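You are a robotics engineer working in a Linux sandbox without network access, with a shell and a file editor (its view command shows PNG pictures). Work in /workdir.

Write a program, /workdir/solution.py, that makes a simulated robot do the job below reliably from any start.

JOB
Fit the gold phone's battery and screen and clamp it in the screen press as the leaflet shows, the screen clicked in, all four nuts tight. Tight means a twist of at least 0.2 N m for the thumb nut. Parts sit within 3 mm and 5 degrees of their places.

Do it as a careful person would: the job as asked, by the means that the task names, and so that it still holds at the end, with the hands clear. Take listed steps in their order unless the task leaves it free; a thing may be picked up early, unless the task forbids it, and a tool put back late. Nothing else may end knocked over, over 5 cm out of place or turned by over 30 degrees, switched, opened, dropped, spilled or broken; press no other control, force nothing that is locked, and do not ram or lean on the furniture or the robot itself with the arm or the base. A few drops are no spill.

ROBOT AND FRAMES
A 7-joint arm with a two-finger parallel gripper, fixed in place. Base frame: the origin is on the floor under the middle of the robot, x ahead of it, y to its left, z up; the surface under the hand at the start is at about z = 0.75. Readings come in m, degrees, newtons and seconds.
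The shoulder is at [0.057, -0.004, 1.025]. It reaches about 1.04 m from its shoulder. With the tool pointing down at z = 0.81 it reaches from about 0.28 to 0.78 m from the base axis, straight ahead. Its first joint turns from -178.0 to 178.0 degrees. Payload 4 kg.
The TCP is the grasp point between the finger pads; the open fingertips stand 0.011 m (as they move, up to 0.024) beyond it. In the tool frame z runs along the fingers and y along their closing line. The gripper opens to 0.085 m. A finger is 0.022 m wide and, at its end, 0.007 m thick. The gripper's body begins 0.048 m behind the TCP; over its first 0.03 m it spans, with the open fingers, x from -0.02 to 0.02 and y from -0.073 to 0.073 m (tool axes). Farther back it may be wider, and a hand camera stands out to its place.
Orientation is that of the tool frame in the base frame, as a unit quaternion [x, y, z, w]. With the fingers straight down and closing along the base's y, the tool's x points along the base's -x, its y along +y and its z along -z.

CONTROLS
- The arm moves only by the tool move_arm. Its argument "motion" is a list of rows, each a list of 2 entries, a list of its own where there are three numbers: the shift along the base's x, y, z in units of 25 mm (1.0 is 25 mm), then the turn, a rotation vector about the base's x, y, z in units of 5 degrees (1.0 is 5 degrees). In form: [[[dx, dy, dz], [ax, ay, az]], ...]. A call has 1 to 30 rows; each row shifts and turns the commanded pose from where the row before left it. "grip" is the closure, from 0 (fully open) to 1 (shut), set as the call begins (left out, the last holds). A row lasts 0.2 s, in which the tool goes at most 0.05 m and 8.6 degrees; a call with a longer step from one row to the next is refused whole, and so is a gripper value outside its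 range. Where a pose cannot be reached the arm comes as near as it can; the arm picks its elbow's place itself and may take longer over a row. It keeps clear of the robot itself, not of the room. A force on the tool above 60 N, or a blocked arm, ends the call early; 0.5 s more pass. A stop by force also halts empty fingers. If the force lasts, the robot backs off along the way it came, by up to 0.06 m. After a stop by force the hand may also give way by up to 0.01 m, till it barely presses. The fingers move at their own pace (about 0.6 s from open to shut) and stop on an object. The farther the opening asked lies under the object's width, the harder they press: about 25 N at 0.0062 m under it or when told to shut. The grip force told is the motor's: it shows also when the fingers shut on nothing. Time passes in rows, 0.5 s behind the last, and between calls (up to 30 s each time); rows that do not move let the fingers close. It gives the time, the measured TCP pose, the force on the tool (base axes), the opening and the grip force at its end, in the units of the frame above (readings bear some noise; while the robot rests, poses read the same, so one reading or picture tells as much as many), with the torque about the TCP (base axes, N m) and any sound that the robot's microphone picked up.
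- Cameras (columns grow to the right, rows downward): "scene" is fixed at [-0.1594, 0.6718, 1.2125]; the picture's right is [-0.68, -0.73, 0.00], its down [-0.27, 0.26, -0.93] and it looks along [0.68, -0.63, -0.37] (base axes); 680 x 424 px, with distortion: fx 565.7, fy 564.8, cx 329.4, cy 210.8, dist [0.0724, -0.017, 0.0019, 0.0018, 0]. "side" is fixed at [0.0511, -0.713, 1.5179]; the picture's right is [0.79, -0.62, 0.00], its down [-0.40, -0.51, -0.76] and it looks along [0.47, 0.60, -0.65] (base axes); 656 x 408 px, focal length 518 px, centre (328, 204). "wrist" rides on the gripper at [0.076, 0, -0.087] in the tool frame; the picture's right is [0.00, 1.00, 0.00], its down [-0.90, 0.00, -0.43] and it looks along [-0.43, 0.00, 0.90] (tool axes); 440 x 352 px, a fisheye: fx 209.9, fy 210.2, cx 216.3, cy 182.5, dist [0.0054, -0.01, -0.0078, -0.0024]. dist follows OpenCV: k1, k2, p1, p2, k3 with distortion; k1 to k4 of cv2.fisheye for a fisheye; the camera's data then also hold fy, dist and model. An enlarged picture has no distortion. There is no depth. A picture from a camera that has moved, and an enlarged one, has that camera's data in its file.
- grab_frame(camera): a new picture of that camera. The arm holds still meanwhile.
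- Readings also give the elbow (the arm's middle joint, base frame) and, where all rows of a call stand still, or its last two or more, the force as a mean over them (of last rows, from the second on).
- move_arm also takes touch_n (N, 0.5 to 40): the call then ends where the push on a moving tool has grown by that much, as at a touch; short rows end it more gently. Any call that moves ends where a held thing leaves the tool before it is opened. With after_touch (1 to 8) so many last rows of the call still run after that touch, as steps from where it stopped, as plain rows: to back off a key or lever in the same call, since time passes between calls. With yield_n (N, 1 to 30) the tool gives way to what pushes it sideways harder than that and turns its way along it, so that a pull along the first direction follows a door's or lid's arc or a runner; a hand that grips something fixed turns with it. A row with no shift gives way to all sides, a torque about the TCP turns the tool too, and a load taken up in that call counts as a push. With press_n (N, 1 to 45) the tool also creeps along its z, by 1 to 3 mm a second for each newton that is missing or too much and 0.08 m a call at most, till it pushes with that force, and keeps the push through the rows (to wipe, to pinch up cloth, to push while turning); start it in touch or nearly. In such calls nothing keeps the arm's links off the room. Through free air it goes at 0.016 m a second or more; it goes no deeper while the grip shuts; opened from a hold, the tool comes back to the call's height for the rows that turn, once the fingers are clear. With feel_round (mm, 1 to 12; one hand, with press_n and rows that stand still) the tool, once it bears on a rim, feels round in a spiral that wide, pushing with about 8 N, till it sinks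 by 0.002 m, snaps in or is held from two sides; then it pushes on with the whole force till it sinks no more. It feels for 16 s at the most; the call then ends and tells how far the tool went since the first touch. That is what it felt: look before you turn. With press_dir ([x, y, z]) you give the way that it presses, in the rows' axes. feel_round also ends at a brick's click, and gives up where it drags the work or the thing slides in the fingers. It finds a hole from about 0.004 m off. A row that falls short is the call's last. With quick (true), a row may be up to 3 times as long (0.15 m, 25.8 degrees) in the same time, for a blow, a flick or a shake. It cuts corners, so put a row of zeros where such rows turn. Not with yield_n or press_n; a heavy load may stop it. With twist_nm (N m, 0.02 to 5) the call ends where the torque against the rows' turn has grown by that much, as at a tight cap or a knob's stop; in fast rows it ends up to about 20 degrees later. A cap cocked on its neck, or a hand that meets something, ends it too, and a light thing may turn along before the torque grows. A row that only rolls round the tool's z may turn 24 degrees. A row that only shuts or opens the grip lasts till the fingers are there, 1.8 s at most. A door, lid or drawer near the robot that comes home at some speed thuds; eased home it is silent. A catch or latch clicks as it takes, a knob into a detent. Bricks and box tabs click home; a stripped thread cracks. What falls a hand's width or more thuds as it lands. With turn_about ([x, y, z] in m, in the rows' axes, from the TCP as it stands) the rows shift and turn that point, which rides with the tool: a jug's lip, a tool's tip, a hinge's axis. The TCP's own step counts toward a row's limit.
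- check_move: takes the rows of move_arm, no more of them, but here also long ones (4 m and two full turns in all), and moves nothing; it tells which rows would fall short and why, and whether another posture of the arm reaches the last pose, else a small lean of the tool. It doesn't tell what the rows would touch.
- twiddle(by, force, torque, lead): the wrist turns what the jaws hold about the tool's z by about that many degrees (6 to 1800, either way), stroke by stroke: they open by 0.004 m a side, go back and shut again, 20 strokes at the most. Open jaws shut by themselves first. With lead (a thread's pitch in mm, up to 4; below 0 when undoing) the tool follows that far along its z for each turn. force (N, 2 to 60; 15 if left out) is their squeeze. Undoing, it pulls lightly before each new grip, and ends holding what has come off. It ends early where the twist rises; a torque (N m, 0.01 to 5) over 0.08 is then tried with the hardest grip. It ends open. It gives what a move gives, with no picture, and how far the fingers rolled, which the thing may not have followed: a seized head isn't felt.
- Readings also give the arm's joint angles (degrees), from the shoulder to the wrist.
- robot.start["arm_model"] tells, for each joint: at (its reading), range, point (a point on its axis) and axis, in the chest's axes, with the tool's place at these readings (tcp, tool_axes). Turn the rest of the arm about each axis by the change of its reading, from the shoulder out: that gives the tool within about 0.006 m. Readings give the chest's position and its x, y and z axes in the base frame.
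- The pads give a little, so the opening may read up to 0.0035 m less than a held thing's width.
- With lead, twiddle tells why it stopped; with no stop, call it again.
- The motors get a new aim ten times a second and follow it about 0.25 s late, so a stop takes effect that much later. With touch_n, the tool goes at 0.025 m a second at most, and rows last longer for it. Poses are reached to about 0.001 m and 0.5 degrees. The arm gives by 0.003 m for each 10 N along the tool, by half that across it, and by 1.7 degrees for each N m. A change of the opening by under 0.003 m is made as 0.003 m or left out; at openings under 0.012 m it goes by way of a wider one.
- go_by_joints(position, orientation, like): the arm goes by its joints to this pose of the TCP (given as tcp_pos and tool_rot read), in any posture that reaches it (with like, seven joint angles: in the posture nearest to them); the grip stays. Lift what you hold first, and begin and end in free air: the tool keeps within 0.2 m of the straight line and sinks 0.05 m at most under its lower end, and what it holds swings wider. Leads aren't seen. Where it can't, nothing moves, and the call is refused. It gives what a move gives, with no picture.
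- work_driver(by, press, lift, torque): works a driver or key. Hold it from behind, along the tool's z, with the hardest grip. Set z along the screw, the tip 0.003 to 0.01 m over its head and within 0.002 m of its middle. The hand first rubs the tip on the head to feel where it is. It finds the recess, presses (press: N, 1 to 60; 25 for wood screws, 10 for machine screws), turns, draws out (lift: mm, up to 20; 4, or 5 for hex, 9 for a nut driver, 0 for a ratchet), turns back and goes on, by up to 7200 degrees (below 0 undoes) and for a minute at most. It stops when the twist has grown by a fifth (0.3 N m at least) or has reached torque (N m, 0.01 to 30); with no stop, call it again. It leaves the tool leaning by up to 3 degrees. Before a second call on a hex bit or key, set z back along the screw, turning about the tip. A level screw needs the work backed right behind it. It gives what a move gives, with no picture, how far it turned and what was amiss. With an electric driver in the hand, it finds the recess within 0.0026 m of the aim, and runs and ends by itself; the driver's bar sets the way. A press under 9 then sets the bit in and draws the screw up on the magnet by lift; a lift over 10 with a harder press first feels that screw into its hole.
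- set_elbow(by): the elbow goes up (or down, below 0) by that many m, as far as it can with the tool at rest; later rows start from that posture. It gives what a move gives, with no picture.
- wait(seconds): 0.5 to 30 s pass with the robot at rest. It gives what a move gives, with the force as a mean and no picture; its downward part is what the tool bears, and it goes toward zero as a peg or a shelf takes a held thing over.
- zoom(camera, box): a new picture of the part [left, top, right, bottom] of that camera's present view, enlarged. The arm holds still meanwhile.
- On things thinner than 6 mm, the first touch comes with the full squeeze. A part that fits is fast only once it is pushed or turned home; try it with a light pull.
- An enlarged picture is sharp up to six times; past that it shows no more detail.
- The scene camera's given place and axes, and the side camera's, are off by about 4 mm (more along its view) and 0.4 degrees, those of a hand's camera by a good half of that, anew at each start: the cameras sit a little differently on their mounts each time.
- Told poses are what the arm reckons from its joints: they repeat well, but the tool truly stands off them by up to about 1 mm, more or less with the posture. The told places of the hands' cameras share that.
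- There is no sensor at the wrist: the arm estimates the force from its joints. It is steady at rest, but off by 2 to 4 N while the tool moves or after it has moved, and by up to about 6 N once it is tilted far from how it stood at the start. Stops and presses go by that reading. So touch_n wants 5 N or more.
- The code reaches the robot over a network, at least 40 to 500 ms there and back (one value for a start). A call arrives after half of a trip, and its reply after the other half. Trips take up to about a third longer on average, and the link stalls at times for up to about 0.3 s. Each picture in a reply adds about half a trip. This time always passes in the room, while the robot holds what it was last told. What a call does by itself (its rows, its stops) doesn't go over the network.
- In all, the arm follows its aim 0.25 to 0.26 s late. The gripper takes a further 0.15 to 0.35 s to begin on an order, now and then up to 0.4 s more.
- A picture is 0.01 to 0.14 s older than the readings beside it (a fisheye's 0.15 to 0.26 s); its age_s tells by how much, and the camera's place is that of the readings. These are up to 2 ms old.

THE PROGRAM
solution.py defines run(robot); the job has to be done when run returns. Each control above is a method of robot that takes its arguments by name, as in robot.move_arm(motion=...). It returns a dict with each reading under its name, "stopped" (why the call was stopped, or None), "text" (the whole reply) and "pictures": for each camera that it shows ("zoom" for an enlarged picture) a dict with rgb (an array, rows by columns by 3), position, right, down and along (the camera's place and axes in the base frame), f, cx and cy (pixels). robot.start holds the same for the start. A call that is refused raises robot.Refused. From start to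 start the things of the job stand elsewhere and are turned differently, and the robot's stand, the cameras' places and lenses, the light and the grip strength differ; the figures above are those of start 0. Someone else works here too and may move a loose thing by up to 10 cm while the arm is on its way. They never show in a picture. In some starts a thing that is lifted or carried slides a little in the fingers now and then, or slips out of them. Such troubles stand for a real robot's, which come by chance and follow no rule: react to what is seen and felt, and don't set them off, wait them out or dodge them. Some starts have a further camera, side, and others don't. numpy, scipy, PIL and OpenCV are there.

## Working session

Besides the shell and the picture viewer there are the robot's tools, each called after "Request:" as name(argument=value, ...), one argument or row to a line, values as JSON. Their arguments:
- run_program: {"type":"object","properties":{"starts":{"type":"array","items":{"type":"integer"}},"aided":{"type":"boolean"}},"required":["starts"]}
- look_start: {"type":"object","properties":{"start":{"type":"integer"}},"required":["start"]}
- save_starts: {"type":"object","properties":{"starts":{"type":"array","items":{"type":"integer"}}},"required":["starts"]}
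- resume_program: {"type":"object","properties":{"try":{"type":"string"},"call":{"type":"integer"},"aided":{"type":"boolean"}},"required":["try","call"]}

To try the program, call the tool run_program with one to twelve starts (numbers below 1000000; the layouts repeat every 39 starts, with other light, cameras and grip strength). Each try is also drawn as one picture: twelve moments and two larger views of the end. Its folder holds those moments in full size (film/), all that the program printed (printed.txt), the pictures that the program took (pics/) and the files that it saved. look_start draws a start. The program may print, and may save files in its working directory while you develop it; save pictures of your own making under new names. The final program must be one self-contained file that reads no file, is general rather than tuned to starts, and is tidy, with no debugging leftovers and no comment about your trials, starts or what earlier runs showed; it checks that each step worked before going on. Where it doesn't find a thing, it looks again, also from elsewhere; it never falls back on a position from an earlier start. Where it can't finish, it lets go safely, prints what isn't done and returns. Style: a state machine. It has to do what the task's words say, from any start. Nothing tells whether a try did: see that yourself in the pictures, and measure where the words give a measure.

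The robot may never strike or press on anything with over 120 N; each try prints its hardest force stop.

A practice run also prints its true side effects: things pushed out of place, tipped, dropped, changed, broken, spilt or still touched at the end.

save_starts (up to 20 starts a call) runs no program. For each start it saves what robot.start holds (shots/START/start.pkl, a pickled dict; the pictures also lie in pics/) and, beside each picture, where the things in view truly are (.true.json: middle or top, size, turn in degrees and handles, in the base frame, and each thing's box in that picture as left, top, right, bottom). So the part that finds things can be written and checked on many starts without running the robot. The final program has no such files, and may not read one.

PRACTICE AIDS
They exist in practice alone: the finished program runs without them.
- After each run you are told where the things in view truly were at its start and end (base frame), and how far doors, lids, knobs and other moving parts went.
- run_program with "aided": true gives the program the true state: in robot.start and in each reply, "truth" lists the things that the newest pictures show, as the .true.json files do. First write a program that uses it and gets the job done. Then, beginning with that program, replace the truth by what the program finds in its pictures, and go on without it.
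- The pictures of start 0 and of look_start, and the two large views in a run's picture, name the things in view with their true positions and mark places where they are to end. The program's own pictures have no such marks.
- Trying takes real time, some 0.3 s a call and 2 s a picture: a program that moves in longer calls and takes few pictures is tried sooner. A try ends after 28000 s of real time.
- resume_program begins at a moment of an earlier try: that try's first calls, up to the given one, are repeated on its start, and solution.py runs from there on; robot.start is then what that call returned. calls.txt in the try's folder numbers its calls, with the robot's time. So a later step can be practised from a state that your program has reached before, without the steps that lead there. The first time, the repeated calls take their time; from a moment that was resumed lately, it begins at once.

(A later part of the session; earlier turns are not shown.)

```bash
cd /workdir && cat src/p5*.py
```

```text
# ---------------------------------------------------------------- planning

TRAVEL_FLOOR = MAT_Z + 36.0
FREE_SPACE = 25.0
STANDOFF = 42.0


class Thing:
    """A part, loose on the bench or fitted. Till it is measured, it may lie anywhere on a line of sight."""

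    def __init__(self, kind, pose, sight=UP):
        self.kind, self.shape, self.pose, self.sight = kind, kind.shape, pose, sight
        self.measured = False

    @property
    def middle(self):
        return apply(self.pose, self.shape.middle)

    @property
    def corners(self):
        return apply(self.pose, self.shape.corners)

    @property
    def solids(self):
        return [planes @ inverse(self.pose) for planes in self.shape.solids]

    def distance_to(self, other):
        return clearance(self.pose, box_of(self.shape), apply(other.pose, other.shape.surface))

    def same_among(self, things, within):
        return [other for other in things if other.kind is self.kind and norm((other.middle - self.middle)[:2]) < within]


class Bench:
    """Where the press and the parts are believed to be."""

    def __init__(self, press):
        self.press = press
        self.fixed = apply(press, fixed_points())
        self.loose, self.fitted = [], []
        self.risers = {}  # for each flat kind, the top of the block on which it is laid out

    def others(self, thing):
        return [other for other in self.loose + self.fitted if other is not thing]

    def obstacles(self, without=None):
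        risers = [apply(top, grid(*(span(half - 9, 4) for half in kind.shape.size[:2] / 2)).reshape(-1, 3))
                  for kind, top in self.risers.items()]
        return np.vstack([self.fixed, *risers, *(apply(t.pose, t.shape.surface) for t in self.others(without))])

    def blockers(self, thing):
        """The solids that may stand between a camera and a thing."""
        studs = [prism(circle(3.2, x, y, 8), 0, STUD_HEIGHT) for x, y in STUDS]
        foot = thing.corners[:, 2].min()
        near = [other for other in self.others(thing)
                if norm(other.middle - thing.middle) < 150 and other.corners[:, 2].max() > foot + 8]
        return ([planes @ inverse(self.press) for planes in (LEAFLET, *studs)]
                + [planes for other in near for planes in other.solids])

    def floors(self, points):
        """The height of the bench top or the mat under each point."""
        x, y, _ = apply(inverse(self.press), points).T[..., None]
        on_mat = (x > MATS[:, 0]) & (x < MATS[:, 1]) & (y > MATS[:, 2]) & (y < MATS[:, 3])
        return np.where(on_mat.any(-1), MAT_Z, TABLE_Z)

    def resting(self, thing, pose):
        """A pose moved along a thing's line of sight onto the bench or onto what stands there, the highest first."""
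        points = self.obstacles(thing)
        poses = []
        for height in range(0, 70, 3):
            corners = apply(pose, thing.shape.corners)
            foot = self.floors(corners).max() + height
            pose = shift(*thing.sight * (foot - corners[:, 2].min()) / thing.sight[2]) @ pose
            bearing_points = points[np.abs(points[:, 2] - foot) <= 2, :2]
            away = cKDTree(apply(pose, thing.shape.surface * 0.8)[:, :2]).query(bearing_points, distance_upper_bound=3)
            if not poses or ((away[0] < 3).any() and pose[2, 3] > poses[0][2, 3] + 7):
                poses.insert(0, pose)
        return poses


def box_of(shape):
    return np.c_[shape.corners.min(0), shape.corners.max(0)].reshape(1, 6)


def lowest(pose, boxes):
    """The height of the lowest corner of some boxes."""
    return float((boxes.reshape(-1, 3, 2) * pose[2, :3, None]).min(2).sum(1).min() + pose[2, 3])


def points_near(points, centre, radius):
    return points[np.linalg.norm(points - centre, axis=1) < radius]


def clearance(pose, boxes, points):
    """The distance from some boxes to the nearest of some points, up to FREE_SPACE."""
    local = apply(inverse(pose), points)
    low, high = boxes[:, 0::2], boxes[:, 1::2]
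    near = local[((local > low.min(0) - FREE_SPACE) & (local < high.max(0) + FREE_SPACE)).all(1), None]
    outside = np.maximum(np.maximum(low - near, near - high), 0)
    return float(np.linalg.norm(outside, axis=-1).min(initial=FREE_SPACE))


def backed(tool, distance=STANDOFF):
    return tool @ shift(z=-distance)


def plan_route(bench, start, goal, gap, held=None, in_tool=None):
    """Corner poses of a way on which the hand, and what it holds, keeps off everything."""
    points, hand = bench.obstacles(held), hand_boxes(gap)

    def room(tool):
        bodies = [(tool, hand)] + ([(tool @ in_tool, box_of(held.shape))] if held else [])
        return min(min(clearance(pose, boxes, points), lowest(pose, boxes) - TRAVEL_FLOOR + FREE_SPACE)
                   for pose, boxes in bodies)

    def ways():
        yield [goal]
        for detour, rise in itertools.product((0, 80, 160, 260), (0, 25, 50, 80, 120)):
            level = max(start[2, 3], goal[2, 3]) + rise
            first, last = (raised(pose, level - pose[2, 3]) for pose in (start, goal))
            aside = shift(*bench.press[:3, 1] * detour)
            if detour:
                yield [aside @ first, aside @ last, goal]
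            yield [first, *([aside @ first, aside @ last] if detour else []), last, goal]

    ends = [(pose, room(pose) - 1.5) for pose in (start, goal)]

    def passable(tool):
        away = [norm(tool[:2, 3] - pose[:2, 3]) + norm(turn_vector(tool @ inverse(pose))) for pose, _ in ends]
        needed = min(12.0, *(there + distance / 5 for (_, there), distance in zip(ends, away)))
        return room(tool) >= needed and stretch_left(tool) > -15

    for way in ways():
        if all(passable(tool) for a, b in zip([start] + way, way) for tool in poses_between(a, b, 12, 8)):
            return way
    raise Trouble("there is no free way for the hand")


def camera_at(eye, heading, lean=(0, 0, 0)):
    """The tool pose that brings the hand camera to a point."""
    return tool_pose(eye, heading, lean) @ shift(*-CAMERA_IN_TOOL[:3, 3])


def plan_views(bench, thing, roll_now, offset=0.0):
    """Two tool poses from which the hand camera sees a thing closely, from well apart."""
    target, outward = thing.middle, azimuth(thing.middle)
    points, blockers = bench.obstacles(), bench.blockers(thing)
    outline = apply(thing.pose, ring(slab(*thing.shape.size[:2] + 6), thing.shape.height))
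    outline = np.vstack([outline, (outline + np.roll(outline, 1, 0)) / 2, target + UP * thing.shape.height / 2])
    options = []
    for around, far, roll, lean in itertools.product(range(0, 360, 30), (0, 35, 70), span(120, 30), (0, 15, 30, -15)):
        sight = (turn(z=outward + around + offset) @ turn(y=23))[:3, 2]
        tool = camera_at(target + sight * (140 + 0.6 * thing.shape.radius + far), outward + roll,
                         lean_toward(outward, lean))
        off_axis = angle_between((tool @ CAMERA_IN_TOOL)[:3, 2], -sight)
        if off_axis < 42 - thing.shape.radius / 10 and reachable(tool):
            cost = far + abs(lean) + abs(roll - roll_now) / 8 + off_axis * thing.shape.radius / 40
            options.append((cost, sight, tool))
    chosen = []
    for _ in range(2):
        best = (np.inf, None, None)
        for cost, sight, tool in sorted(options, key=lambda option: option[0]):
            if cost >= best[0]:
                break
            if all(angle_between(sight, other) > 35 for _, other, _ in chosen):
                cost += 300 * hidden(outline, apply(tool, CAMERA_IN_TOOL[:3, 3]),
                                     blockers + hand_solids(tool, OPEN), 0.0).mean()
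                if cost < best[0] and clearance(tool, hand_boxes(OPEN), points) > 14:
                    best = (cost, sight, tool)
        if best[1] is None:
            raise Trouble("a part cannot be seen closely")
        chosen.append(best)
    return [tool for _, _, tool in chosen]


def plan_overlook(point, height):
    """A tool pose from which the hand camera looks down on a point, or from as near as the arm reaches."""
    outward = azimuth(point)
    for back, lean in itertools.product(range(0, 400, 30), (25, 15, 5, -5, 35)):
        tool = camera_at(point + UP * height - turn(z=outward)[:3, 0] * back, outward, lean_toward(outward, lean))
        if reachable(tool):
            return tool
    raise Trouble("the bench cannot be overlooked")


# How awkward a grasp is, the part's pose, the tool's pose on it, the width held and the opening on the way
# there, whether the part can be fitted as held, and whether the fingertips have to slide on what bears it.
Grasp = namedtuple("Grasp", "cost pose tool width opening final scrapes")
STEEPEST = 56.0
LIFT = 40.0
TIP_GAP = 0.8  # between the fingertips and what lies under them


def slant_of(tool):
    return angle_between(tool[:3, 2], -UP)


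def finger_room(tool, gap, points):
    """The hand's distance from the points that do not lie beyond its fingertips."""
    return clearance(tool, hand_boxes(gap), points[(points - tool[:3, 3]) @ tool[:3, 2] < tip_length(gap) + 0.3])


def rise_needed(bench, tool, gap, points):
    """How far the hand must rise for its fingertips to clear what lies just ahead of them."""
    tip = tip_length(gap)
    x, y, z = apply(inverse(tool), points).T
    ahead = (np.abs(x) < 13) & (np.abs(np.abs(y) - gap / 2 - 5) < 6) & (z > tip - 6)
    floor = bench.floors(apply(tool, ring(slab(28, gap + 26), tip))).max()
    return TIP_GAP + ((z[ahead] - tip) / tool[2, 2]).max(initial=floor - lowest(tool, hand_boxes(gap)[:4]))


def bite_of(tool, gap, surface):
    """How far the fingertips pass over both sides of a part. Nothing, if it is wider there than the gap."""
    x, y, z = apply(inverse(tool), surface).T
    depth = tip_length(gap) - z
    between = (np.abs(x) < 10) & (depth > 0) & (depth < 38)
    if np.abs(y[between]).max(initial=0) > gap / 2 + 2.5:
        return 0.0
    return min(depth[between & (side * y > gap / 2 - 2)].max(initial=0) for side in (-1, 1))


def handiest_rest(kind, in_tool):
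    """The index of the first way of lying into which the hand can turn a part that it holds."""
    slants = [slant_of(rest @ inverse(in_tool)) for rest in kind.rests]
    return next((index for index, slant in enumerate(slants) if slant <= STEEPEST + 4), len(slants))


def hand_settings(kind, thing_pose, fitting):
    """Ways to set the hand on a part, whatever is round it, as grasps.

    The jaws close square to the part or level with the bench. On a bar they may also be askew,
    as it swings into line when they shut."""
    for pinch, spin, lean in itertools.product(kind.pinches, kind.spins, span(174, 6)):
        pose = thing_pose @ turn(z=spin)
        axes = pose @ pinch.axes @ shift(z=-11 * abs(np.sin(np.radians(lean))) * (abs(lean) <= kind.lean))
        for twist in span(52, 13) if kind is BAR else (0,):
            square = axes @ turn(z=twist) @ turn(y=lean)
            if square[2, 2] > -0.3:
                continue
            to_level = np.degrees(np.arctan(-square[2, 1] / square[2, 2]))
            for skew in span(12, 6) if kind is BAR else (0, to_level) if 0.3 < abs(to_level) < 28 else (0,):
                sine, cosine = np.abs(np.sin(np.radians([skew, twist]))), np.cos(np.radians([skew, twist]))
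                width = pinch.width * cosine[0] + min(kind.shape.height, 10) * sine[0]
                tool = square @ turn(x=skew) @ shift(z=pinch.depth + pinch.width / 2 * sine[0] - tip_length(width))
                final = fitting and pinch.cost < 10 and twist == 0 and abs(skew) < 3 and abs(lean) <= kind.lean
                cost = pinch.cost + abs(lean) + 2 * abs(twist) + 4 * abs(skew) + (0 if final else 50)
                yield Grasp(cost, turned_about(pose, axes[:3, 3], axes[:3, 2] * twist), tool, width,
                            (width + 22 * sine[1]) / cosine[1], bool(final), False)


def plan_grasp(bench, thing, pose, target, roll_now, tried=()):
    """The best way to take a thing that lies in a pose and is to go to a target, or None.

    Tool poses that have been tried more than once are shunned."""
    kind, points = thing.kind, bench.obstacles(thing)
    here, there = points_near(points, pose[:3, 3], 380), points[points[:, 2] > target[2, 3] + 8]
    fitting = kind is not NUT or tilt_of(pose) < 1
    best = None
    for grasp in sorted(hand_settings(kind, pose, fitting), key=lambda setting: setting.cost):
        cost, _, tool, width, across, final, _ = grasp
        if best and cost >= best.cost:
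            break
        if slant_of(tool) > STEEPEST or not reachable(tool):
            continue
        rise = max(0.0, rise_needed(bench, tool, width, here))
        along_pads = UP - tool[2, 1] * tool[:3, 1]
        tool = shift(*along_pads * rise / along_pads[2]) @ tool
        surface, palm = apply(grasp.pose, thing.shape.surface), hand_boxes(width)[4:]
        bite = bite_of(tool, width, surface)
        if (bite < min(0.25 * thing.shape.height, 4) or lowest(tool, palm) < MAT_Z + 8
                or not all(reachable(way) for way in (tool, backed(tool), raised(tool, LIFT)))
                or clearance(tool, palm, surface) < 3):
            continue
        repeats = sum(norm(old[:3, 3] - tool[:3, 3]) < 3 and abs(old[:3, 1] @ tool[:3, 1]) > 0.9 for old in tried)
        rest = handiest_rest(kind, inverse(tool) @ grasp.pose)
        cost += (slant_of(tool) / 4 + abs(wrist_roll(tool) - roll_now) / 15 + 2 * rise + 30 / bite
                 + (rest and 50 + 12 * rest + 130 * (rest >= len(kind.rests) - 1)) + 60 * max(0, repeats - 1))
        if best and cost >= best.cost:
            continue
        if final:
            seat = target @ inverse(grasp.pose) @ tool
            room = finger_room(seat, width + 6, there) if reachable(seat, -8) else 0
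            final = room > 2
            cost += abs(wrist_roll(seat)) / 15 + 3 * max(0, 8 - room, 15 - stretch_left(seat)) if final else 50
        for slack, penalty in ((14, 0), (7, 20)):
            opening = min(across + slack, OPEN)
            room = min(finger_room(tool, width, here) + 1.5,
                       *(finger_room(backed(tool, back), opening, here) for back in (0, 20, STANDOFF)))
            total = cost + penalty + 4 * max(0, 6 - room) ** 2
            if room > 0.5 and (best is None or total < best.cost):
                best = Grasp(total, grasp.pose, tool, width, opening, final, rise > 0 and bite < 2.6)
    return best


def parking_poses(bench, thing, rest, points, now):
    """Poses in which a thing lies on its riser or on open, even ground, with a cost, the cheapest first."""
    if thing.kind in bench.risers and abs(rest[2, 2]) > 0.999:
        yield 0.0, bench.risers[thing.kind] @ turned_about(np.eye(4), thing.shape.middle, turn_vector(rest))
    spots = apply(bench.press, grid(span(340, 15), np.arange(-105, 200, 15), -PRESS_HEIGHT)).reshape(-1, 3)
    free = cKDTree(points[:, :2]).query(spots[:, :2])[0] - thing.shape.size[1] / 2
    costs = (np.linalg.norm(spots - now[:3, 3], axis=1) + np.linalg.norm(spots - bench.press[:3, 3], axis=1)) / 12
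    costs += np.maximum(np.abs(np.linalg.norm((spots - SHOULDER)[:, :2], axis=1) - 480) - 130, 0)
    costs += 40 + 2 * np.maximum(35 - free, 0)
    for index in [index for index in np.argsort(costs) if free[index] > 4]:
        for yaw in range(0, 360, 30):
            pose = level_pose(*spots[index], bearing(bench.press[:3, 0]) + yaw) @ rest @ shift(*-thing.shape.middle)
            rim = apply(pose, thing.shape.corners + 10 * unit(thing.shape.corners - thing.shape.middle))
            floors = bench.floors(rim)
            if not np.ptp(floors) and apply(inverse(bench.press), rim)[:, 1].max() < BENCH[3] - 30:
                yield costs[index], raised(pose, floors[0] - apply(pose, thing.shape.corners)[:, 2].min())


def settled(thing, pose):
    """The pose in which a thing comes to lie when it is let go. A slab that leans on one edge falls flat."""
    if thing.kind in (STOP, NUT) or tilt_of(pose) > 80:
        return pose
    corners = apply(pose, thing.shape.corners)
    return turned_about(pose, corners[corners[:, 2].argmin()], swing(pose[:3, 2], UP))


def plan_parking(bench, thing, in_tool, opening, now, target):
    """A tool pose that sets a held thing down ready for the next grasp, upright if the hand can lean that far."""
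    points = bench.obstacles(thing)
    rest = (*thing.kind.rests, placed(now @ in_tool, np.zeros(3)))[handiest_rest(thing.kind, in_tool)]
    options = {}
    for cost, pose in itertools.islice(parking_poses(bench, thing, rest, points, now), 1200):
        tool = pose @ inverse(in_tool)
        group = round(bearing(pose[:3, :3] @ rest[0, :3])), *apply(pose, thing.shape.middle)[:2] // 120
        if cost < options.get(group, [np.inf])[0] and all(map(reachable, (tool, backed(tool), raised(tool, LIFT)))):
            higher = points[points[:, 2] > apply(pose, thing.shape.corners)[:, 2].min() + 0.5]
            room = min(2 * finger_room(raised(tool, 3), opening, higher),
                       *(clearance(way, box_of(thing.shape), higher) for way in (pose, settled(thing, pose))))
            cost += (FREE_SPACE - room) ** 2 / 2 + abs(wrist_roll(tool) - wrist_roll(now)) / 10
            if room > 4 and cost < options.get(group, [np.inf])[0]:
                options[group] = (cost, tool)
    best = (np.inf, None)
    for cost, tool in sorted(options.values(), key=lambda option: option[0])[:40]:
        if cost + 25 < best[0]:
            again = plan_grasp(bench, thing, settled(thing, tool @ in_tool), target, wrist_roll(tool))
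            best = min(best, (cost + (again.cost if again else 1000), tool), key=lambda option: option[0])
    if best[1] is None:
        raise Trouble("there is no room to put a part down")
    return best[1]


def ways_out(bench, thing, points):
    """Level shifts that would bring a thing into the open, the most promising first."""
    surface = apply(thing.pose, thing.shape.surface)
    foot = surface[:, 2].min()
    walls = cKDTree(points[points[:, 2] > foot + 1.5])

    def cost(way):
        rooms = [walls.query(surface + way * share)[0] for share in (0.25, 0.5, 0.75, 1)]
        x, y, _ = apply(inverse(bench.press), thing.middle + way)
        return (200 * np.mean(np.less(rooms, 2)) + 10 * (bench.floors(surface + way).max() > foot + 1.5)
                - min(rooms[-1].min(), 20) + max(0, y - 170, abs(x) - 340) + norm(way) / 20)

    return sorted((turn(z=bearing(bench.press[:3, 0]) + direction)[:3, 0] * length
                   for direction in range(0, 360, 15) for length in (20, 40, 60)), key=cost)


def plan_push(bench, thing, roll_now, tried=()):
    """Two tool poses and a shift: the shut fingers behind a thing, and having pushed it that way."""
    points, surface = points_near(bench.obstacles(thing), thing.middle, 400), apply(thing.pose, thing.shape.surface)
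    for way in ways_out(bench, thing, points):
        along, aside, height = apply(inverse(level_pose(*thing.middle[:2], 0, bearing(way))), surface).T
        rear = along[np.abs(aside) < 12].min()
        face = height[(np.abs(aside) < 12) & (along < rear + 8)]
        tips = np.r_[(thing.middle + unit(way) * (rear - 17))[:2], face.min() + TIP_GAP]
        tools = [backed(tool_pose(tips, bearing(way) + side, lean_toward(bearing(way) + direction, lean)),
                        tip_length(0))
                 for side in range(0, 360, 90) for direction, lean in ((0, 0), (0, 20), (90, 20), (-90, 20))]
        for tool in sorted(tools, key=lambda tool: slant_of(tool) + abs(wrist_roll(tool) - roll_now) / 15):
            sweep = [shift(*(way + unit(way) * 6) * share) @ tool for share in np.linspace(0, 1, 7)]
            rise = max(0.0, *(rise_needed(bench, pose, 0, points) for pose in sweep))
            sweep = [raised(pose, rise) for pose in (raised(tool, LIFT), raised(tool, 20), *sweep)]
            if (tips[2] + rise < face.max() - 0.8 and all(norm((old - sweep[2])[:3, 3]) > 8 for old in tried)
                    and all(reachable(pose) and finger_room(pose, 0, points) > 1.5 for pose in sweep)
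                    and all(clearance(pose, hand_boxes(0), surface) > 1 for pose in sweep[:3])):
                return sweep[2], sweep[-1], way
    raise Trouble(f"the {thing.kind.name} cannot be reached where it lies")


# ---------------------------------------------------------------- knowing the parts

SURE, LIKELY, POSSIBLE = 0.75, 0.54, 0.43  # shares of a shape's edges that agree with the pictures


def spot_things(bench, pictures, kind, foot):
    """Where things of a kind seem to lie at a height, as (score, thing). A match on another part counts for less."""
    shape = kind.shape
    blockers = [planes @ inverse(bench.press) for planes in (LEAFLET, prism(LABEL, -1, 1))]
    blockers += [planes for thing in bench.fitted if thing.kind is kind for planes in thing.solids]
    plane = raised(bench.press, foot + min(shape.height, 14) - bench.press[2, 3])
    yaws = (0,) if kind in (STOP, NUT) else range(0, 360, 6) if len(shape.patches) > 2 else range(-90, 90, 6)
    spotted = []
    for score, pose, sight in Map(pictures, plane, BENCH + (-60, 60, -20, 60), blockers).spot(shape, yaws, 0.04, 16):
        thing = Thing(kind, raised(pose, foot - pose[2, 3]), sight)
        x, y, _ = apply(inverse(bench.press), thing.middle)
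        if not (BENCH[0] < x < BENCH[1] and BENCH[2] < y < BENCH[3]):
            continue
        if kind is not STOP:
            nearest = sorted(pictures, key=lambda picture: norm(picture.eye - thing.middle))[:2]
            fits = [fit_edges(shape, thing.pose, [picture], (9, 9, 4, 1, 1, 9), (8, 5, 3, 1.5)) for picture in nearest]
            score = score ** 0.5 * max(fit.support * min(1, 1.4 * fit.in_view) for fit in fits)
        core = cKDTree(apply(pose, shape.surface * 0.85)[:, :2])
        taken = any(core.query(apply(other.pose, other.shape.surface * 0.7)[:, :2])[0].min() < 2 for other in bench.loose)
        spotted.append((score * (0.5 if taken else 1), thing))
    return spotted


def find_pose(bench, thing, pictures):
    """Fits a thing to close pictures, trying the ways in which it may lie near where it is believed to be."""
    kind, shape, blockers = thing.kind, thing.shape, bench.blockers(thing)

    def lying(middle, yaws, rests):
        return [level_pose(*middle, yaw) @ rest @ shift(*-shape.middle) for yaw in yaws for rest in rests]

    def search(guesses, spread=(10, 10, 6, 8, 8, 20)):
        return best_fit(shape, guesses, pictures, spread, blockers)

    if kind in (STOP, NUT):
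        middle, yaws = coloured_middle(shape, thing.middle, pictures), np.arange(0, 360, 30 if kind is STOP else 45)
        fits = [search([thing.pose])]
        for rest in kind.rests:
            if kind is NUT or max(map(merit, fits)) < SURE:
                fits.append(search(lying(middle, yaws, [rest])))
        # A nut's collar hardly shows against its head, so that poses with the collar up get an allowance.
        fit = max(fits, key=lambda fit: merit(fit) + 0.1 * (kind is NUT and tilt_of(fit.pose) > 120))
        over = fit.pose @ shift(z=shape.height) @ turn(*unit((1, 1, 0)) * 180)
        if kind is STOP and socket_evidence(over, pictures) > socket_evidence(fit.pose, pictures):
            return search([over])
        return fit
    fit = search([thing.pose, *bench.resting(thing, thing.pose)])
    if merit(fit) < SURE:
        fit = search([fit.pose, *likely_poses(shape, thing.middle, pictures)])
    middle, yaws = apply(fit.pose, shape.middle), [bearing(fit.pose[:3, 0])]
    fit = search([fit.pose, *lying(middle, yaws, kind.rests)])
    flat = search([raised(*lying(middle, yaws, kind.rests[:1]), z) for z in (-3, 0, 3)], (3, 3, 3, 0.01, 0.01, 3))
    return flat if kind in FLAT and merit(flat) > merit(fit) - 0.05 else fit


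def is_level(kind, pose, share=1.0):
    """Whether a pose is level within a share of what the pictures can tell."""
    return pose[2, 2] > 0 and (np.abs(np.degrees(pose[2, :2])) < np.multiply(kind.blur, share)).all()


def levelled(bench, thing, pose):
    """Takes the noise out of the pose of a thing that lies flat."""
    if not is_level(thing.kind, pose):
        return pose
    x, y, z = apply(pose, thing.shape.middle) - thing.shape.middle
    level = min((TABLE_Z, MAT_Z, RISER_Z, bench.press[2, 3]), key=lambda height: abs(height + 0.5 - z))
    return level_pose(x, y, level if abs(level + 0.5 - z) < 1.6 else z - 0.3, bearing(pose[:3, 0]))


def find_in_hand(thing, in_tool, picture):
    """The pose of a held thing in the tool, which may have slid between the pads. None if it is not seen."""
    shape, expected = thing.shape, picture.tool @ in_tool
    closing = np.abs(in_tool[1, :3])
    guesses = [picture.tool @ shift(z=slide) @ in_tool for slide in (0, 5)]
    fit = best_fit(shape, guesses, [picture], np.r_[4 - 3.9 * closing, 0.2 + 4 * closing], anchor=expected)
    change = inverse(expected) @ fit.pose
    if change[2, 3] > -max(1.5, thing.kind.blur[0] / 3) and is_level(thing.kind, change, 0.6):
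        fit = fit_edges(shape, expected, [picture], (*(4 - 3.9 * closing[:2]), 0.02, 0.02, 0.02, 0.2))
    return inverse(picture.tool) @ fit.pose if fit.support > POSSIBLE else None
```

```bash
cd /workdir && cat src/p6*.py
```

```text
# ---------------------------------------------------------------- the job

TIGHT = 0.3  # N m, with a margin over the 0.2 that is asked
PITCH = 1.0
NUT_DOWN = 39.5  # the height of a tight nut's foot over the press
MOST_ATTEMPTS = 30  # grasps and troubles in one step
MOST_SETBACKS = 5  # parts that have to be fitted anew

# What to do, with what, and where on the press. The battery and the screen are placed on the phone's body.
Step = namedtuple("Step", "action kind place")
STEPS = (
    *(Step("fit", STOP, level_pose(*peg, 0, bearing(-sign) - 45) @ shift(8, 8)) for peg, sign in zip(PEGS, SIGNS)),
    Step("fit", PAD, shift()),
    Step("fit", BODY, shift(z=5)),
    Step("fit", BATTERY, shift(-8, 7.3, 3)),
    Step("fit", SCREEN, shift(z=8)),
    Step("click in", SCREEN, shift(z=7.2)),
    Step("fit", CUSHION, shift(z=13.5)),
    Step("fit", PLATE, shift(z=19.5)),
    *(Step("fit", BAR, level_pose(x, 0, 28.5, 90)) for x in STUDS[:2, 0]),
    *(Step(action, NUT, shift(*stud, z)) for stud in STUDS for action, z in (("fit", 45.5), ("run down", 44.8))),
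    Step("tighten", NUT, shift()),
)


class Job:
    """A state machine. Each state is a method that returns the next one; a Trouble leads to recovery."""

    def __init__(self, robot):
        self.arm = Arm(robot)
        self.steps = list(STEPS)
        self.bench = self.press = None
        self.thing = self.grasp = self.in_tool = None
        self.unloaded = self.arm.force
        self.attempts = self.surveys = self.insertions = self.setbacks = 0
        self.phantoms, self.tried = [], []

    def run(self):
        state = self.find_press
        while state:
            try:
                hopeless = self.attempts >= MOST_ATTEMPTS or self.setbacks > MOST_SETBACKS
                state = self.give_up() if hopeless else state()
            except Trouble as trouble:
                print(f"Trouble: {trouble}")
                self.attempts += 1
                state = self.recover

    # Helpers

    def fitted(self, kind):
        return [thing for thing in self.bench.fitted if thing.kind is kind]

    @property
    def target(self):
        """Where the present step's part belongs. A nut is turned so that the wrist has room to screw it on."""
        _, kind, place = self.steps[0]
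        pose = (self.fitted(BODY)[0].pose if kind in (BATTERY, SCREEN) else self.bench.press) @ place
        return level_pose(*pose[:3, 3], azimuth(pose[:3, 3]) + 115) if kind is NUT else pose

    def go(self, goal):
        held = self.thing if self.in_tool is not None else None
        route = plan_route(self.bench, self.arm.aim, goal, self.arm.gap, held, self.in_tool)
        self.arm.move(*route, step=22 if held else 45)

    def withdraw(self):
        """Backs the open fingers off a part and rises over the studs."""
        clear = backed(self.arm.aim, 25)
        self.arm.move(clear, raised(clear, max(self.bench.press[2, 3] + STUD_HEIGHT + 42 - clear[2, 3], 10)), step=20)

    def measure(self, thing, first=True):
        """Finds a thing's pose from two close views, and once more if it lay half outside them."""
        self.arm.grip(OPEN)
        self.arm.raise_elbow()
        places = [thing.pose] + ([] if thing.measured else self.bench.resting(thing, thing.pose))
        corners, pictures = np.vstack([apply(pose, thing.shape.corners) for pose in places]), []
        for view in plan_views(self.bench, thing, wrist_roll(self.arm.aim), 11 * self.attempts):
            self.go(view)
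            pictures.append(self.arm.zoom(corners, 12 if thing.measured else 20))
        fit, expected = find_pose(self.bench, thing, pictures), thing.middle
        if fit.support < LIKELY or fit.in_view < 0.3:
            self.bench.loose.remove(thing)
            self.phantoms.append(thing)
            raise Trouble(f"the {thing.kind.name} is not seen where it was expected")
        thing.pose, thing.sight = levelled(self.bench, thing, fit.pose), UP
        thing.measured = not first or fit.in_view > 0.85 or norm(thing.middle - expected) < 15
        if not thing.measured:
            self.measure(thing, False)

    def list_parts(self, kind, pictures, known):
        """Adds the likeliest parts of a kind to the loose ones. A known part stays unless it is seen elsewhere."""
        bench, found = self.bench, []
        needed = sum(step.action == "fit" and step.kind is kind for step in self.steps)
        feet = [RISER_Z if kind in FLAT else TABLE_Z] if needed else []
        if self.surveys and len(known) < needed:
            feet.append(bench.press[2, 3] + 20)
        spotted = [(score * 0.7 ** len(thing.same_among(self.phantoms, 25)), thing)
                   for foot in feet for score, thing in spot_things(bench, pictures, kind, foot)]
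        for _, thing in sorted(spotted + [(LIKELY, thing) for thing in known], key=lambda spot: -spot[0]):
            if len(found) == needed:
                break
            if kind in FLAT and not self.surveys:
                bench.risers[kind] = thing.pose
            if thing not in known:
                thing.pose = bench.resting(thing, thing.pose)[0]
            if not thing.same_among(found, 22):
                found.append(next((old for old in thing.same_among(known, 9) if old.measured), thing))
        bench.loose += found

    def in_place(self, thing):
        off = min((inverse(self.target) @ thing.pose @ turn(z=spin) for spin in thing.kind.spins),
                  key=lambda pose: norm(turn_vector(pose)))
        straight = thing.kind is NUT or (is_level(thing.kind, off) and abs(turn_vector(off)[2]) < 4)
        return straight and norm(off[:2, 3]) < 2.2 and -3.5 < off[2, 3] < 2.3

    def check_hold(self):
        if not self.arm.holds:
            raise Trouble(f"the {self.thing.kind.name} is not in the fingers")

    def step_done(self):
        self.steps.pop(0)
        self.attempts, self.thing, self.tried = 0, None, []
        return self.choose

    def accept(self):
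        """Counts the present part as fitted."""
        thing = self.thing
        thing.pose = level_pose(*thing.pose[:2, 3], self.target[2, 3], bearing(thing.pose[:3, 0]))
        self.bench.loose.remove(thing)
        self.bench.fitted.append(thing)
        return self.step_done()

    def step_back(self):
        """Takes back the step that fitted the last part."""
        self.setbacks += 1
        self.steps = list(STEPS[-len(self.steps) - 1:])
        self.thing = self.bench.fitted.pop()
        self.bench.loose.append(self.thing)

    # States that find things

    def find_press(self):
        """Finds the press roughly, by its label between the two mats, and takes the bench top as grey."""
        arm, aside = self.arm, (0, -30, 30, -60, 60)[self.attempts % 5]
        arm.grip(OPEN)
        arm.unwind(turned_about(tool_pose((450, 0, 1060), 0, lean_toward(0, 22)), SHOULDER, UP * aside))
        wide = arm.look()
        area = Map([wide], level_pose(0, 0, TABLE_Z + PRESS_HEIGHT, aside), (200, 1000, -600, 600), step=3.0)
        fits = []
        for score, pose, _ in area.spot(PRESS, range(0, 360, 6), 0.05, 4):
            picture = arm.zoom(apply(pose, PRESS.corners), 20)
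            guesses = [turned_about(pose, apply(pose, (88, 0, 0)), UP * yaw) for yaw in span(8, 4)]
            fit = best_fit(PRESS, guesses, [picture], (10, 10, 0.05, 0.02, 0.02, 10))
            fits.append((fit.support + score, fit.pose))
        if not fits:
            raise Trouble("the press is not in sight")
        self.press = max(fits, key=lambda fit: fit[0])[1]
        self.press = level_pose(*self.press[:2, 3], TABLE_Z + PRESS_HEIGHT, bearing(self.press[:3, 0]))
        bench_top = wide.colours(apply(self.press, grid(span(90, 3), span(45, 3) + 120, -PRESS_HEIGHT)))
        arm.gain = arm.gain * 128 / np.median(bench_top, axis=(0, 1))
        return self.calibrate

    def calibrate(self):
        """Measures the press exactly, and with it how the hand camera sits on its mount."""
        arm, centre = self.arm, self.press[:3, 3]
        outward, pictures = azimuth(centre), []
        for roll, direction, lean, offset in ((100, 0, 0, 40), (90, 0, 25, 0), (0, 90, 25, 0),
                                              (-90, 90, 25, 0), (-100, 0, 0, 40), (-90, -90, 25, 80)):
            arm.move(camera_at(centre + UP * 230, outward + roll, lean_toward(outward + direction, lean)) @ shift(offset))
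            pictures.append(arm.zoom(apply(self.press, SCREWS), 18))
        mount, press, agreeing = calibrate(pictures, self.press)
        if agreeing < 12:
            arm.gain = np.ones(3, np.float32)
            raise Trouble("the press's screws were not found")
        arm.mount, self.bench = mount, Bench(press)
        return self.survey

    def survey(self):
        """Looks over the whole bench, each time from other places, for the parts that are still needed."""
        bench, pictures = self.bench, []
        self.arm.grip(OPEN)
        aside = turn(z=137 * self.surveys)[:3, 0] * min(self.surveys, 1) * 35
        for x, y in ((0, -10), (-270, -80), (-270, 200), (0, 200), (270, 200), (270, -80)):
            self.go(plan_overlook(apply(bench.press, aside + (x, y, 0)), 270))
            pictures.append(self.arm.look())
        known, bench.loose = bench.loose, []
        for kind in KINDS:
            self.list_parts(kind, pictures, [thing for thing in known if thing.kind is kind])
        self.surveys += 1
        return self.choose

    def choose(self):
        """Takes up the leaflet's next step."""
        if not self.steps:
            return self.finish
        action, kind, _ = self.steps[0]
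        if action != "fit":
            return {"click in": self.click_in, "run down": self.run_down, "tighten": self.tighten}[action]
        things = [thing for thing in self.bench.loose if thing.kind is kind]
        if not things:
            raise Trouble(f"no {kind.name} is in sight")
        things.sort(key=lambda thing: norm(thing.middle - self.target[:3, 3]))
        self.thing = things[self.attempts // 3 % len(things)]
        return self.locate

    def locate(self):
        """First measures what may be in the way: a corner stop close by, or what seems to lie on the press."""
        for other in [other for other in self.bench.loose if other is not self.thing and not other.measured]:
            on_press = within(slab(*PRESS.size[:2]), apply(inverse(self.bench.press), [other.middle]))[0]
            if on_press or (other.kind is STOP and self.thing.distance_to(other) < 20):
                self.measure(other)
        return self.inspect

    def inspect(self):
        """Sees how the part lies. Once it lies in its place, the step is done."""
        self.measure(self.thing)
        return self.accept() if self.in_place(self.thing) else self.plan

    # States that move a part

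    def plan(self):
        """Chooses the grasp. A part that cannot be had where it lies is first pushed away from there."""
        self.attempts += 1
        thing = self.thing
        failures = sum(norm((tool[:3, 3] - thing.middle)[:2]) < thing.shape.radius + 25 for tool in self.tried)
        self.grasp = plan_grasp(self.bench, thing, thing.pose, self.target, wrist_roll(self.arm.aim), self.tried)
        return self.pick if self.grasp and failures % 5 < 4 else self.push

    def push(self):
        arm, thing = self.arm, self.thing
        start, end, way = plan_push(self.bench, thing, wrist_roll(arm.aim), self.tried)
        self.tried.append(start)
        arm.grip(0)
        self.go(raised(start, LIFT))
        if arm.feel(raised(start, 5), 7, 5):
            raise Trouble(f"the fingers met something on their way to the {thing.kind.name}")
        if arm.feel(start, 6, 1.5):
            arm.move(raised(arm.aim, 2))
        arm.feel(shift(*(end - start)[:3, 3]) @ arm.aim, 8, 4)
        thing.pose, thing.sight, thing.measured = shift(*way * 0.9) @ thing.pose, UP, False
        self.withdraw()
        return self.inspect

    def pick(self):
        arm, thing, grasp = self.arm, self.thing, self.grasp
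        arm.grip(grasp.opening)
        self.tried.append(grasp.tool)
        self.go(backed(grasp.tool))
        fit = fit_edges(thing.shape, thing.pose, [arm.zoom(thing.corners)], (2, 2, 0.3, 0.5, 0.5, 3),
                        blockers=self.bench.blockers(thing))
        if fit.in_view > 0.2 and (fit.support < POSSIBLE or norm(fit.pose[:3, 3] - thing.pose[:3, 3]) > 3):
            raise Trouble(f"the {thing.kind.name} no longer lies where it was measured")
        growth = tip_length(grasp.width) - tip_length(grasp.opening)
        if arm.feel(grasp.tool, 8, 5) or (grasp.scrapes and arm.feel(raised(grasp.tool, -growth - 8), 5, 1)):
            short = (arm.tool - grasp.tool)[2, 3] + growth
            if short > 3 + growth / 2:
                raise Trouble(f"the fingers met something on their way to the {thing.kind.name}")
            arm.move(raised(grasp.tool, short + 3), raised(grasp.tool, short + (-0.4 if grasp.scrapes else TIP_GAP)))
        arm.settle()
        miss = inverse(arm.tool) @ grasp.tool
        arm.grip(grasp.width - thing.kind.squeeze)
        self.in_tool = shift(miss[0, 3], 0, miss[2, 3]) @ inverse(grasp.tool) @ grasp.pose
        self.check_hold()
        self.insertions = 0
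        arm.move(raised(arm.aim, LIFT), step=15)
        self.check_hold()
        return self.carry if grasp.final and abs(arm.gap - grasp.width) < 4 else self.park

    def park(self):
        """Puts the held part down where it can be taken well."""
        arm, thing = self.arm, self.thing
        seen = find_in_hand(thing, self.in_tool, arm.zoom(apply(arm.tool @ self.in_tool, thing.shape.corners)))
        self.in_tool = self.in_tool if seen is None else seen
        opening = min(arm.gap + 12, OPEN)
        tool = plan_parking(self.bench, thing, self.in_tool, opening, arm.aim, self.target)
        self.go(raised(tool, LIFT))
        if not arm.feel(raised(tool, 10), 7, 5):
            arm.feel(raised(tool, -12), 6, 1.5)
        self.check_hold()
        thing.pose, thing.sight, thing.measured, self.in_tool = tool @ self.in_tool, UP, False, None
        arm.grip(opening)
        self.withdraw()
        return self.inspect

    def carry(self):
        """Brings the part over its place and sees how it sits in the fingers."""
        arm, thing = self.arm, self.thing
        height = self.bench.press[2, 3] + (30 if thing.kind is STOP else STUD_HEIGHT + 14) - self.target[2, 3]
        self.go(raised(self.target @ inverse(self.in_tool), height))
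        self.check_hold()
        seen = find_in_hand(thing, self.in_tool, arm.zoom(apply(arm.tool @ self.in_tool, thing.shape.corners)))
        if seen is None or slant_of(self.target @ inverse(seen)) > thing.kind.lean + 12:
            raise Trouble(f"the {thing.kind.name} sits badly in the fingers")
        self.in_tool = seen
        return self.insert

    def insert(self):
        """Lowers a flat part as far as the fingers allow, any other till it bears or has felt its way in."""
        arm, kind = self.arm, self.thing.kind
        seat = self.target @ inverse(self.in_tool)
        arm.align(raised(seat, self.bench.press[2, 3] + kind.entry + 5 - self.target[2, 3]))
        self.unloaded = arm.force
        drop = 12 if kind is BAR else 0  # a bar that is on its studs slides down them by itself
        if kind in FLAT:
            seat = raised(seat, max(0.7, rise_needed(self.bench, seat, arm.gap, self.bench.obstacles(self.thing))))
            arm.feel(seat, 6, 1.5)
        elif arm.feel(raised(seat, -6), 6, 1.5) and arm.holds and arm.tool[2, 3] - seat[2, 3] > 1.8 + drop:
            arm.press(18, feel_round=3, press_dir=[0, 0, -1])
            arm.load(2, self.unloaded)
        if not arm.holds:
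            return self.release
        if arm.tool[2, 3] - seat[2, 3] > 4 + drop:
            return self.try_again
        return self.start_thread if kind is NUT else self.release

    def try_again(self):
        self.insertions += 1
        self.arm.move(raised(self.arm.aim, 25), step=10)
        if self.insertions > 3:
            raise Trouble(f"the {self.thing.kind.name} does not go into its place")
        return self.carry

    def start_thread(self):
        """Gives a nut its first turn, and tries with a light pull whether the thread has caught."""
        arm = self.arm
        arm.load(5, self.unloaded)
        arm.screw((arm.tool @ self.in_tool)[:3, 3], 240, PITCH)
        arm.load(0, self.unloaded)
        if not arm.feel(raised(arm.aim, 8), 6, 0.7):
            return self.try_again
        arm.load(0, self.unloaded)
        self.release()
        return self.accept()

    def release(self):
        self.thing.pose, self.thing.sight, self.thing.measured, self.in_tool = self.target, UP, True, None
        self.arm.grip(self.arm.gap + 6)
        self.withdraw()
        return self.inspect

    # States that work on fitted parts

    def click_in(self):
        """Presses the middle of the screen, harder and harder, till it is heard to snap home."""
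        arm = self.arm
        touch = tool_pose(apply(self.target, (0, 0, SCREEN.shape.height + 1 + tip_length(24))),
                          bearing(-self.bench.press[:3, 1]))
        arm.grip(24)
        self.go(raised(touch, 45))
        arm.move(raised(touch, 5), step=15)
        arm.settle()
        self.unloaded = arm.force
        arm.feel(raised(touch, -8), 6, 1.0)
        for force in range(8, 30, 4):
            if "heard: snap" not in arm.heard:
                arm.load(force, self.unloaded)
        arm.load(1, self.unloaded)
        self.withdraw()
        if "heard: snap" in arm.heard:
            return self.step_done()
        self.step_back()
        self.measure(self.thing)
        return self.plan

    def turn_nut(self, nut, degrees):
        """Turns a nut on its stud, clockwise if above zero. Tells whether it has become tight."""
        arm = self.arm
        tool = tool_pose(nut.pose[:3, 3] + UP * (5 + tip_length(26)), azimuth(nut.middle) + 70)
        arm.grip(38)
        arm.raise_elbow()
        self.go(raised(tool, 35))
        arm.align(raised(tool, 18), 0.4)
        if arm.feel(tool, 8, 4):
            raise Trouble("the fingers met something on their way to a nut")
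        calls = int(np.ceil(abs(degrees) / 900))
        for _ in range(calls):
            stopped = arm.call("twiddle", by=degrees / calls, lead=PITCH * np.sign(degrees), torque=TIGHT, force=20)
            if stopped or arm.holds:
                break
        arm.take_aim_from_tool()
        nut.pose = raised(nut.pose, max((arm.tool - tool)[2, 3], self.bench.press[2, 3] + NUT_DOWN - nut.pose[2, 3]))
        return "torque asked for" in (stopped or "")

    def run_down(self):
        """Spins the newest nut down to the bar, and feels on its top whether it has gone that far."""
        arm, nut = self.arm, self.fitted(NUT)[-1]
        self.turn_nut(nut, 1800)
        above = raised(arm.aim, 22)
        arm.move(above, step=20)
        arm.grip(14)
        arm.feel(raised(above, -20), 6, 1.5)
        height = arm.tool[2, 3] - tip_length(14) - nut.shape.height - self.bench.press[2, 3]
        self.withdraw()
        if abs(height - NUT_DOWN) < 3.5:
            return self.step_done()
        nut.pose = self.target
        return self.take_off

    def take_off(self):
        """Undoes a nut that has not gone down its stud, to fit it anew."""
        arm = self.arm
        self.step_back()
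        self.turn_nut(self.thing, -2700)
        arm.grip(0)
        self.in_tool = inverse(tool_pose(UP * (5 + tip_length(26)), 0))
        if arm.feel(raised(arm.aim, 20), 6, 1.5) and arm.holds:
            self.release()
            return self.accept()
        self.check_hold()
        return self.park

    def tighten(self):
        """Tightens the nuts crosswise, a little at a time, till all four hold in two rounds running."""
        nuts = [self.fitted(NUT)[index] for index in (0, 3, 1, 2)]
        tight_in_a_row = 0
        for nut in nuts * 8:
            tight_in_a_row = tight_in_a_row + 1 if self.turn_nut(nut, 280) else 0
            self.withdraw()
            if tight_in_a_row == 7:
                return self.step_done()
        raise Trouble("the nuts do not become tight")

    # States that end the job or save it

    def recover(self):
        """Gets the hand free and empty, and looks at the bench anew."""
        arm = self.arm
        arm.settle()
        arm.take_aim_from_tool()
        if self.bench is None:
            return self.find_press
        if self.in_tool is not None and arm.holds:
            arm.move(raised(arm.aim, 10))
            return self.park
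        thing, lost = self.thing, self.in_tool is not None
        if lost:
            thing.sight = UP
            thing.pose = self.bench.resting(thing, arm.tool @ self.in_tool)[0]
        if thing:
            thing.measured = False
        self.thing, self.in_tool = thing if lost else None, None
        arm.grip(arm.gap + 6)
        self.withdraw()
        return self.inspect if lost else self.survey

    def finish(self):
        self.arm.move(tool_pose(SHOULDER + (380, 0, 0), 0))
        print("The phone is assembled and clamped, and all four nuts are tight.")

    def give_up(self):
        """Sets down what is held, clears the bench and tells what is left."""
        arm = self.arm
        try:
            arm.take_aim_from_tool()
            if arm.holds:
                arm.feel(raised(arm.aim, TABLE_Z + 20 - arm.aim[2, 3]), 6, 3)
                arm.grip(arm.gap + 8)
            arm.move(raised(backed(arm.aim, 25), 20), raised(backed(arm.aim, 25), 100), step=20)
        except Trouble as trouble:
            print(f"Trouble: {trouble}")
        print("Not done: " + ", ".join(f"{step.action} {step.kind.name}" for step in self.steps))


def run(robot):
    Job(robot).run()
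```

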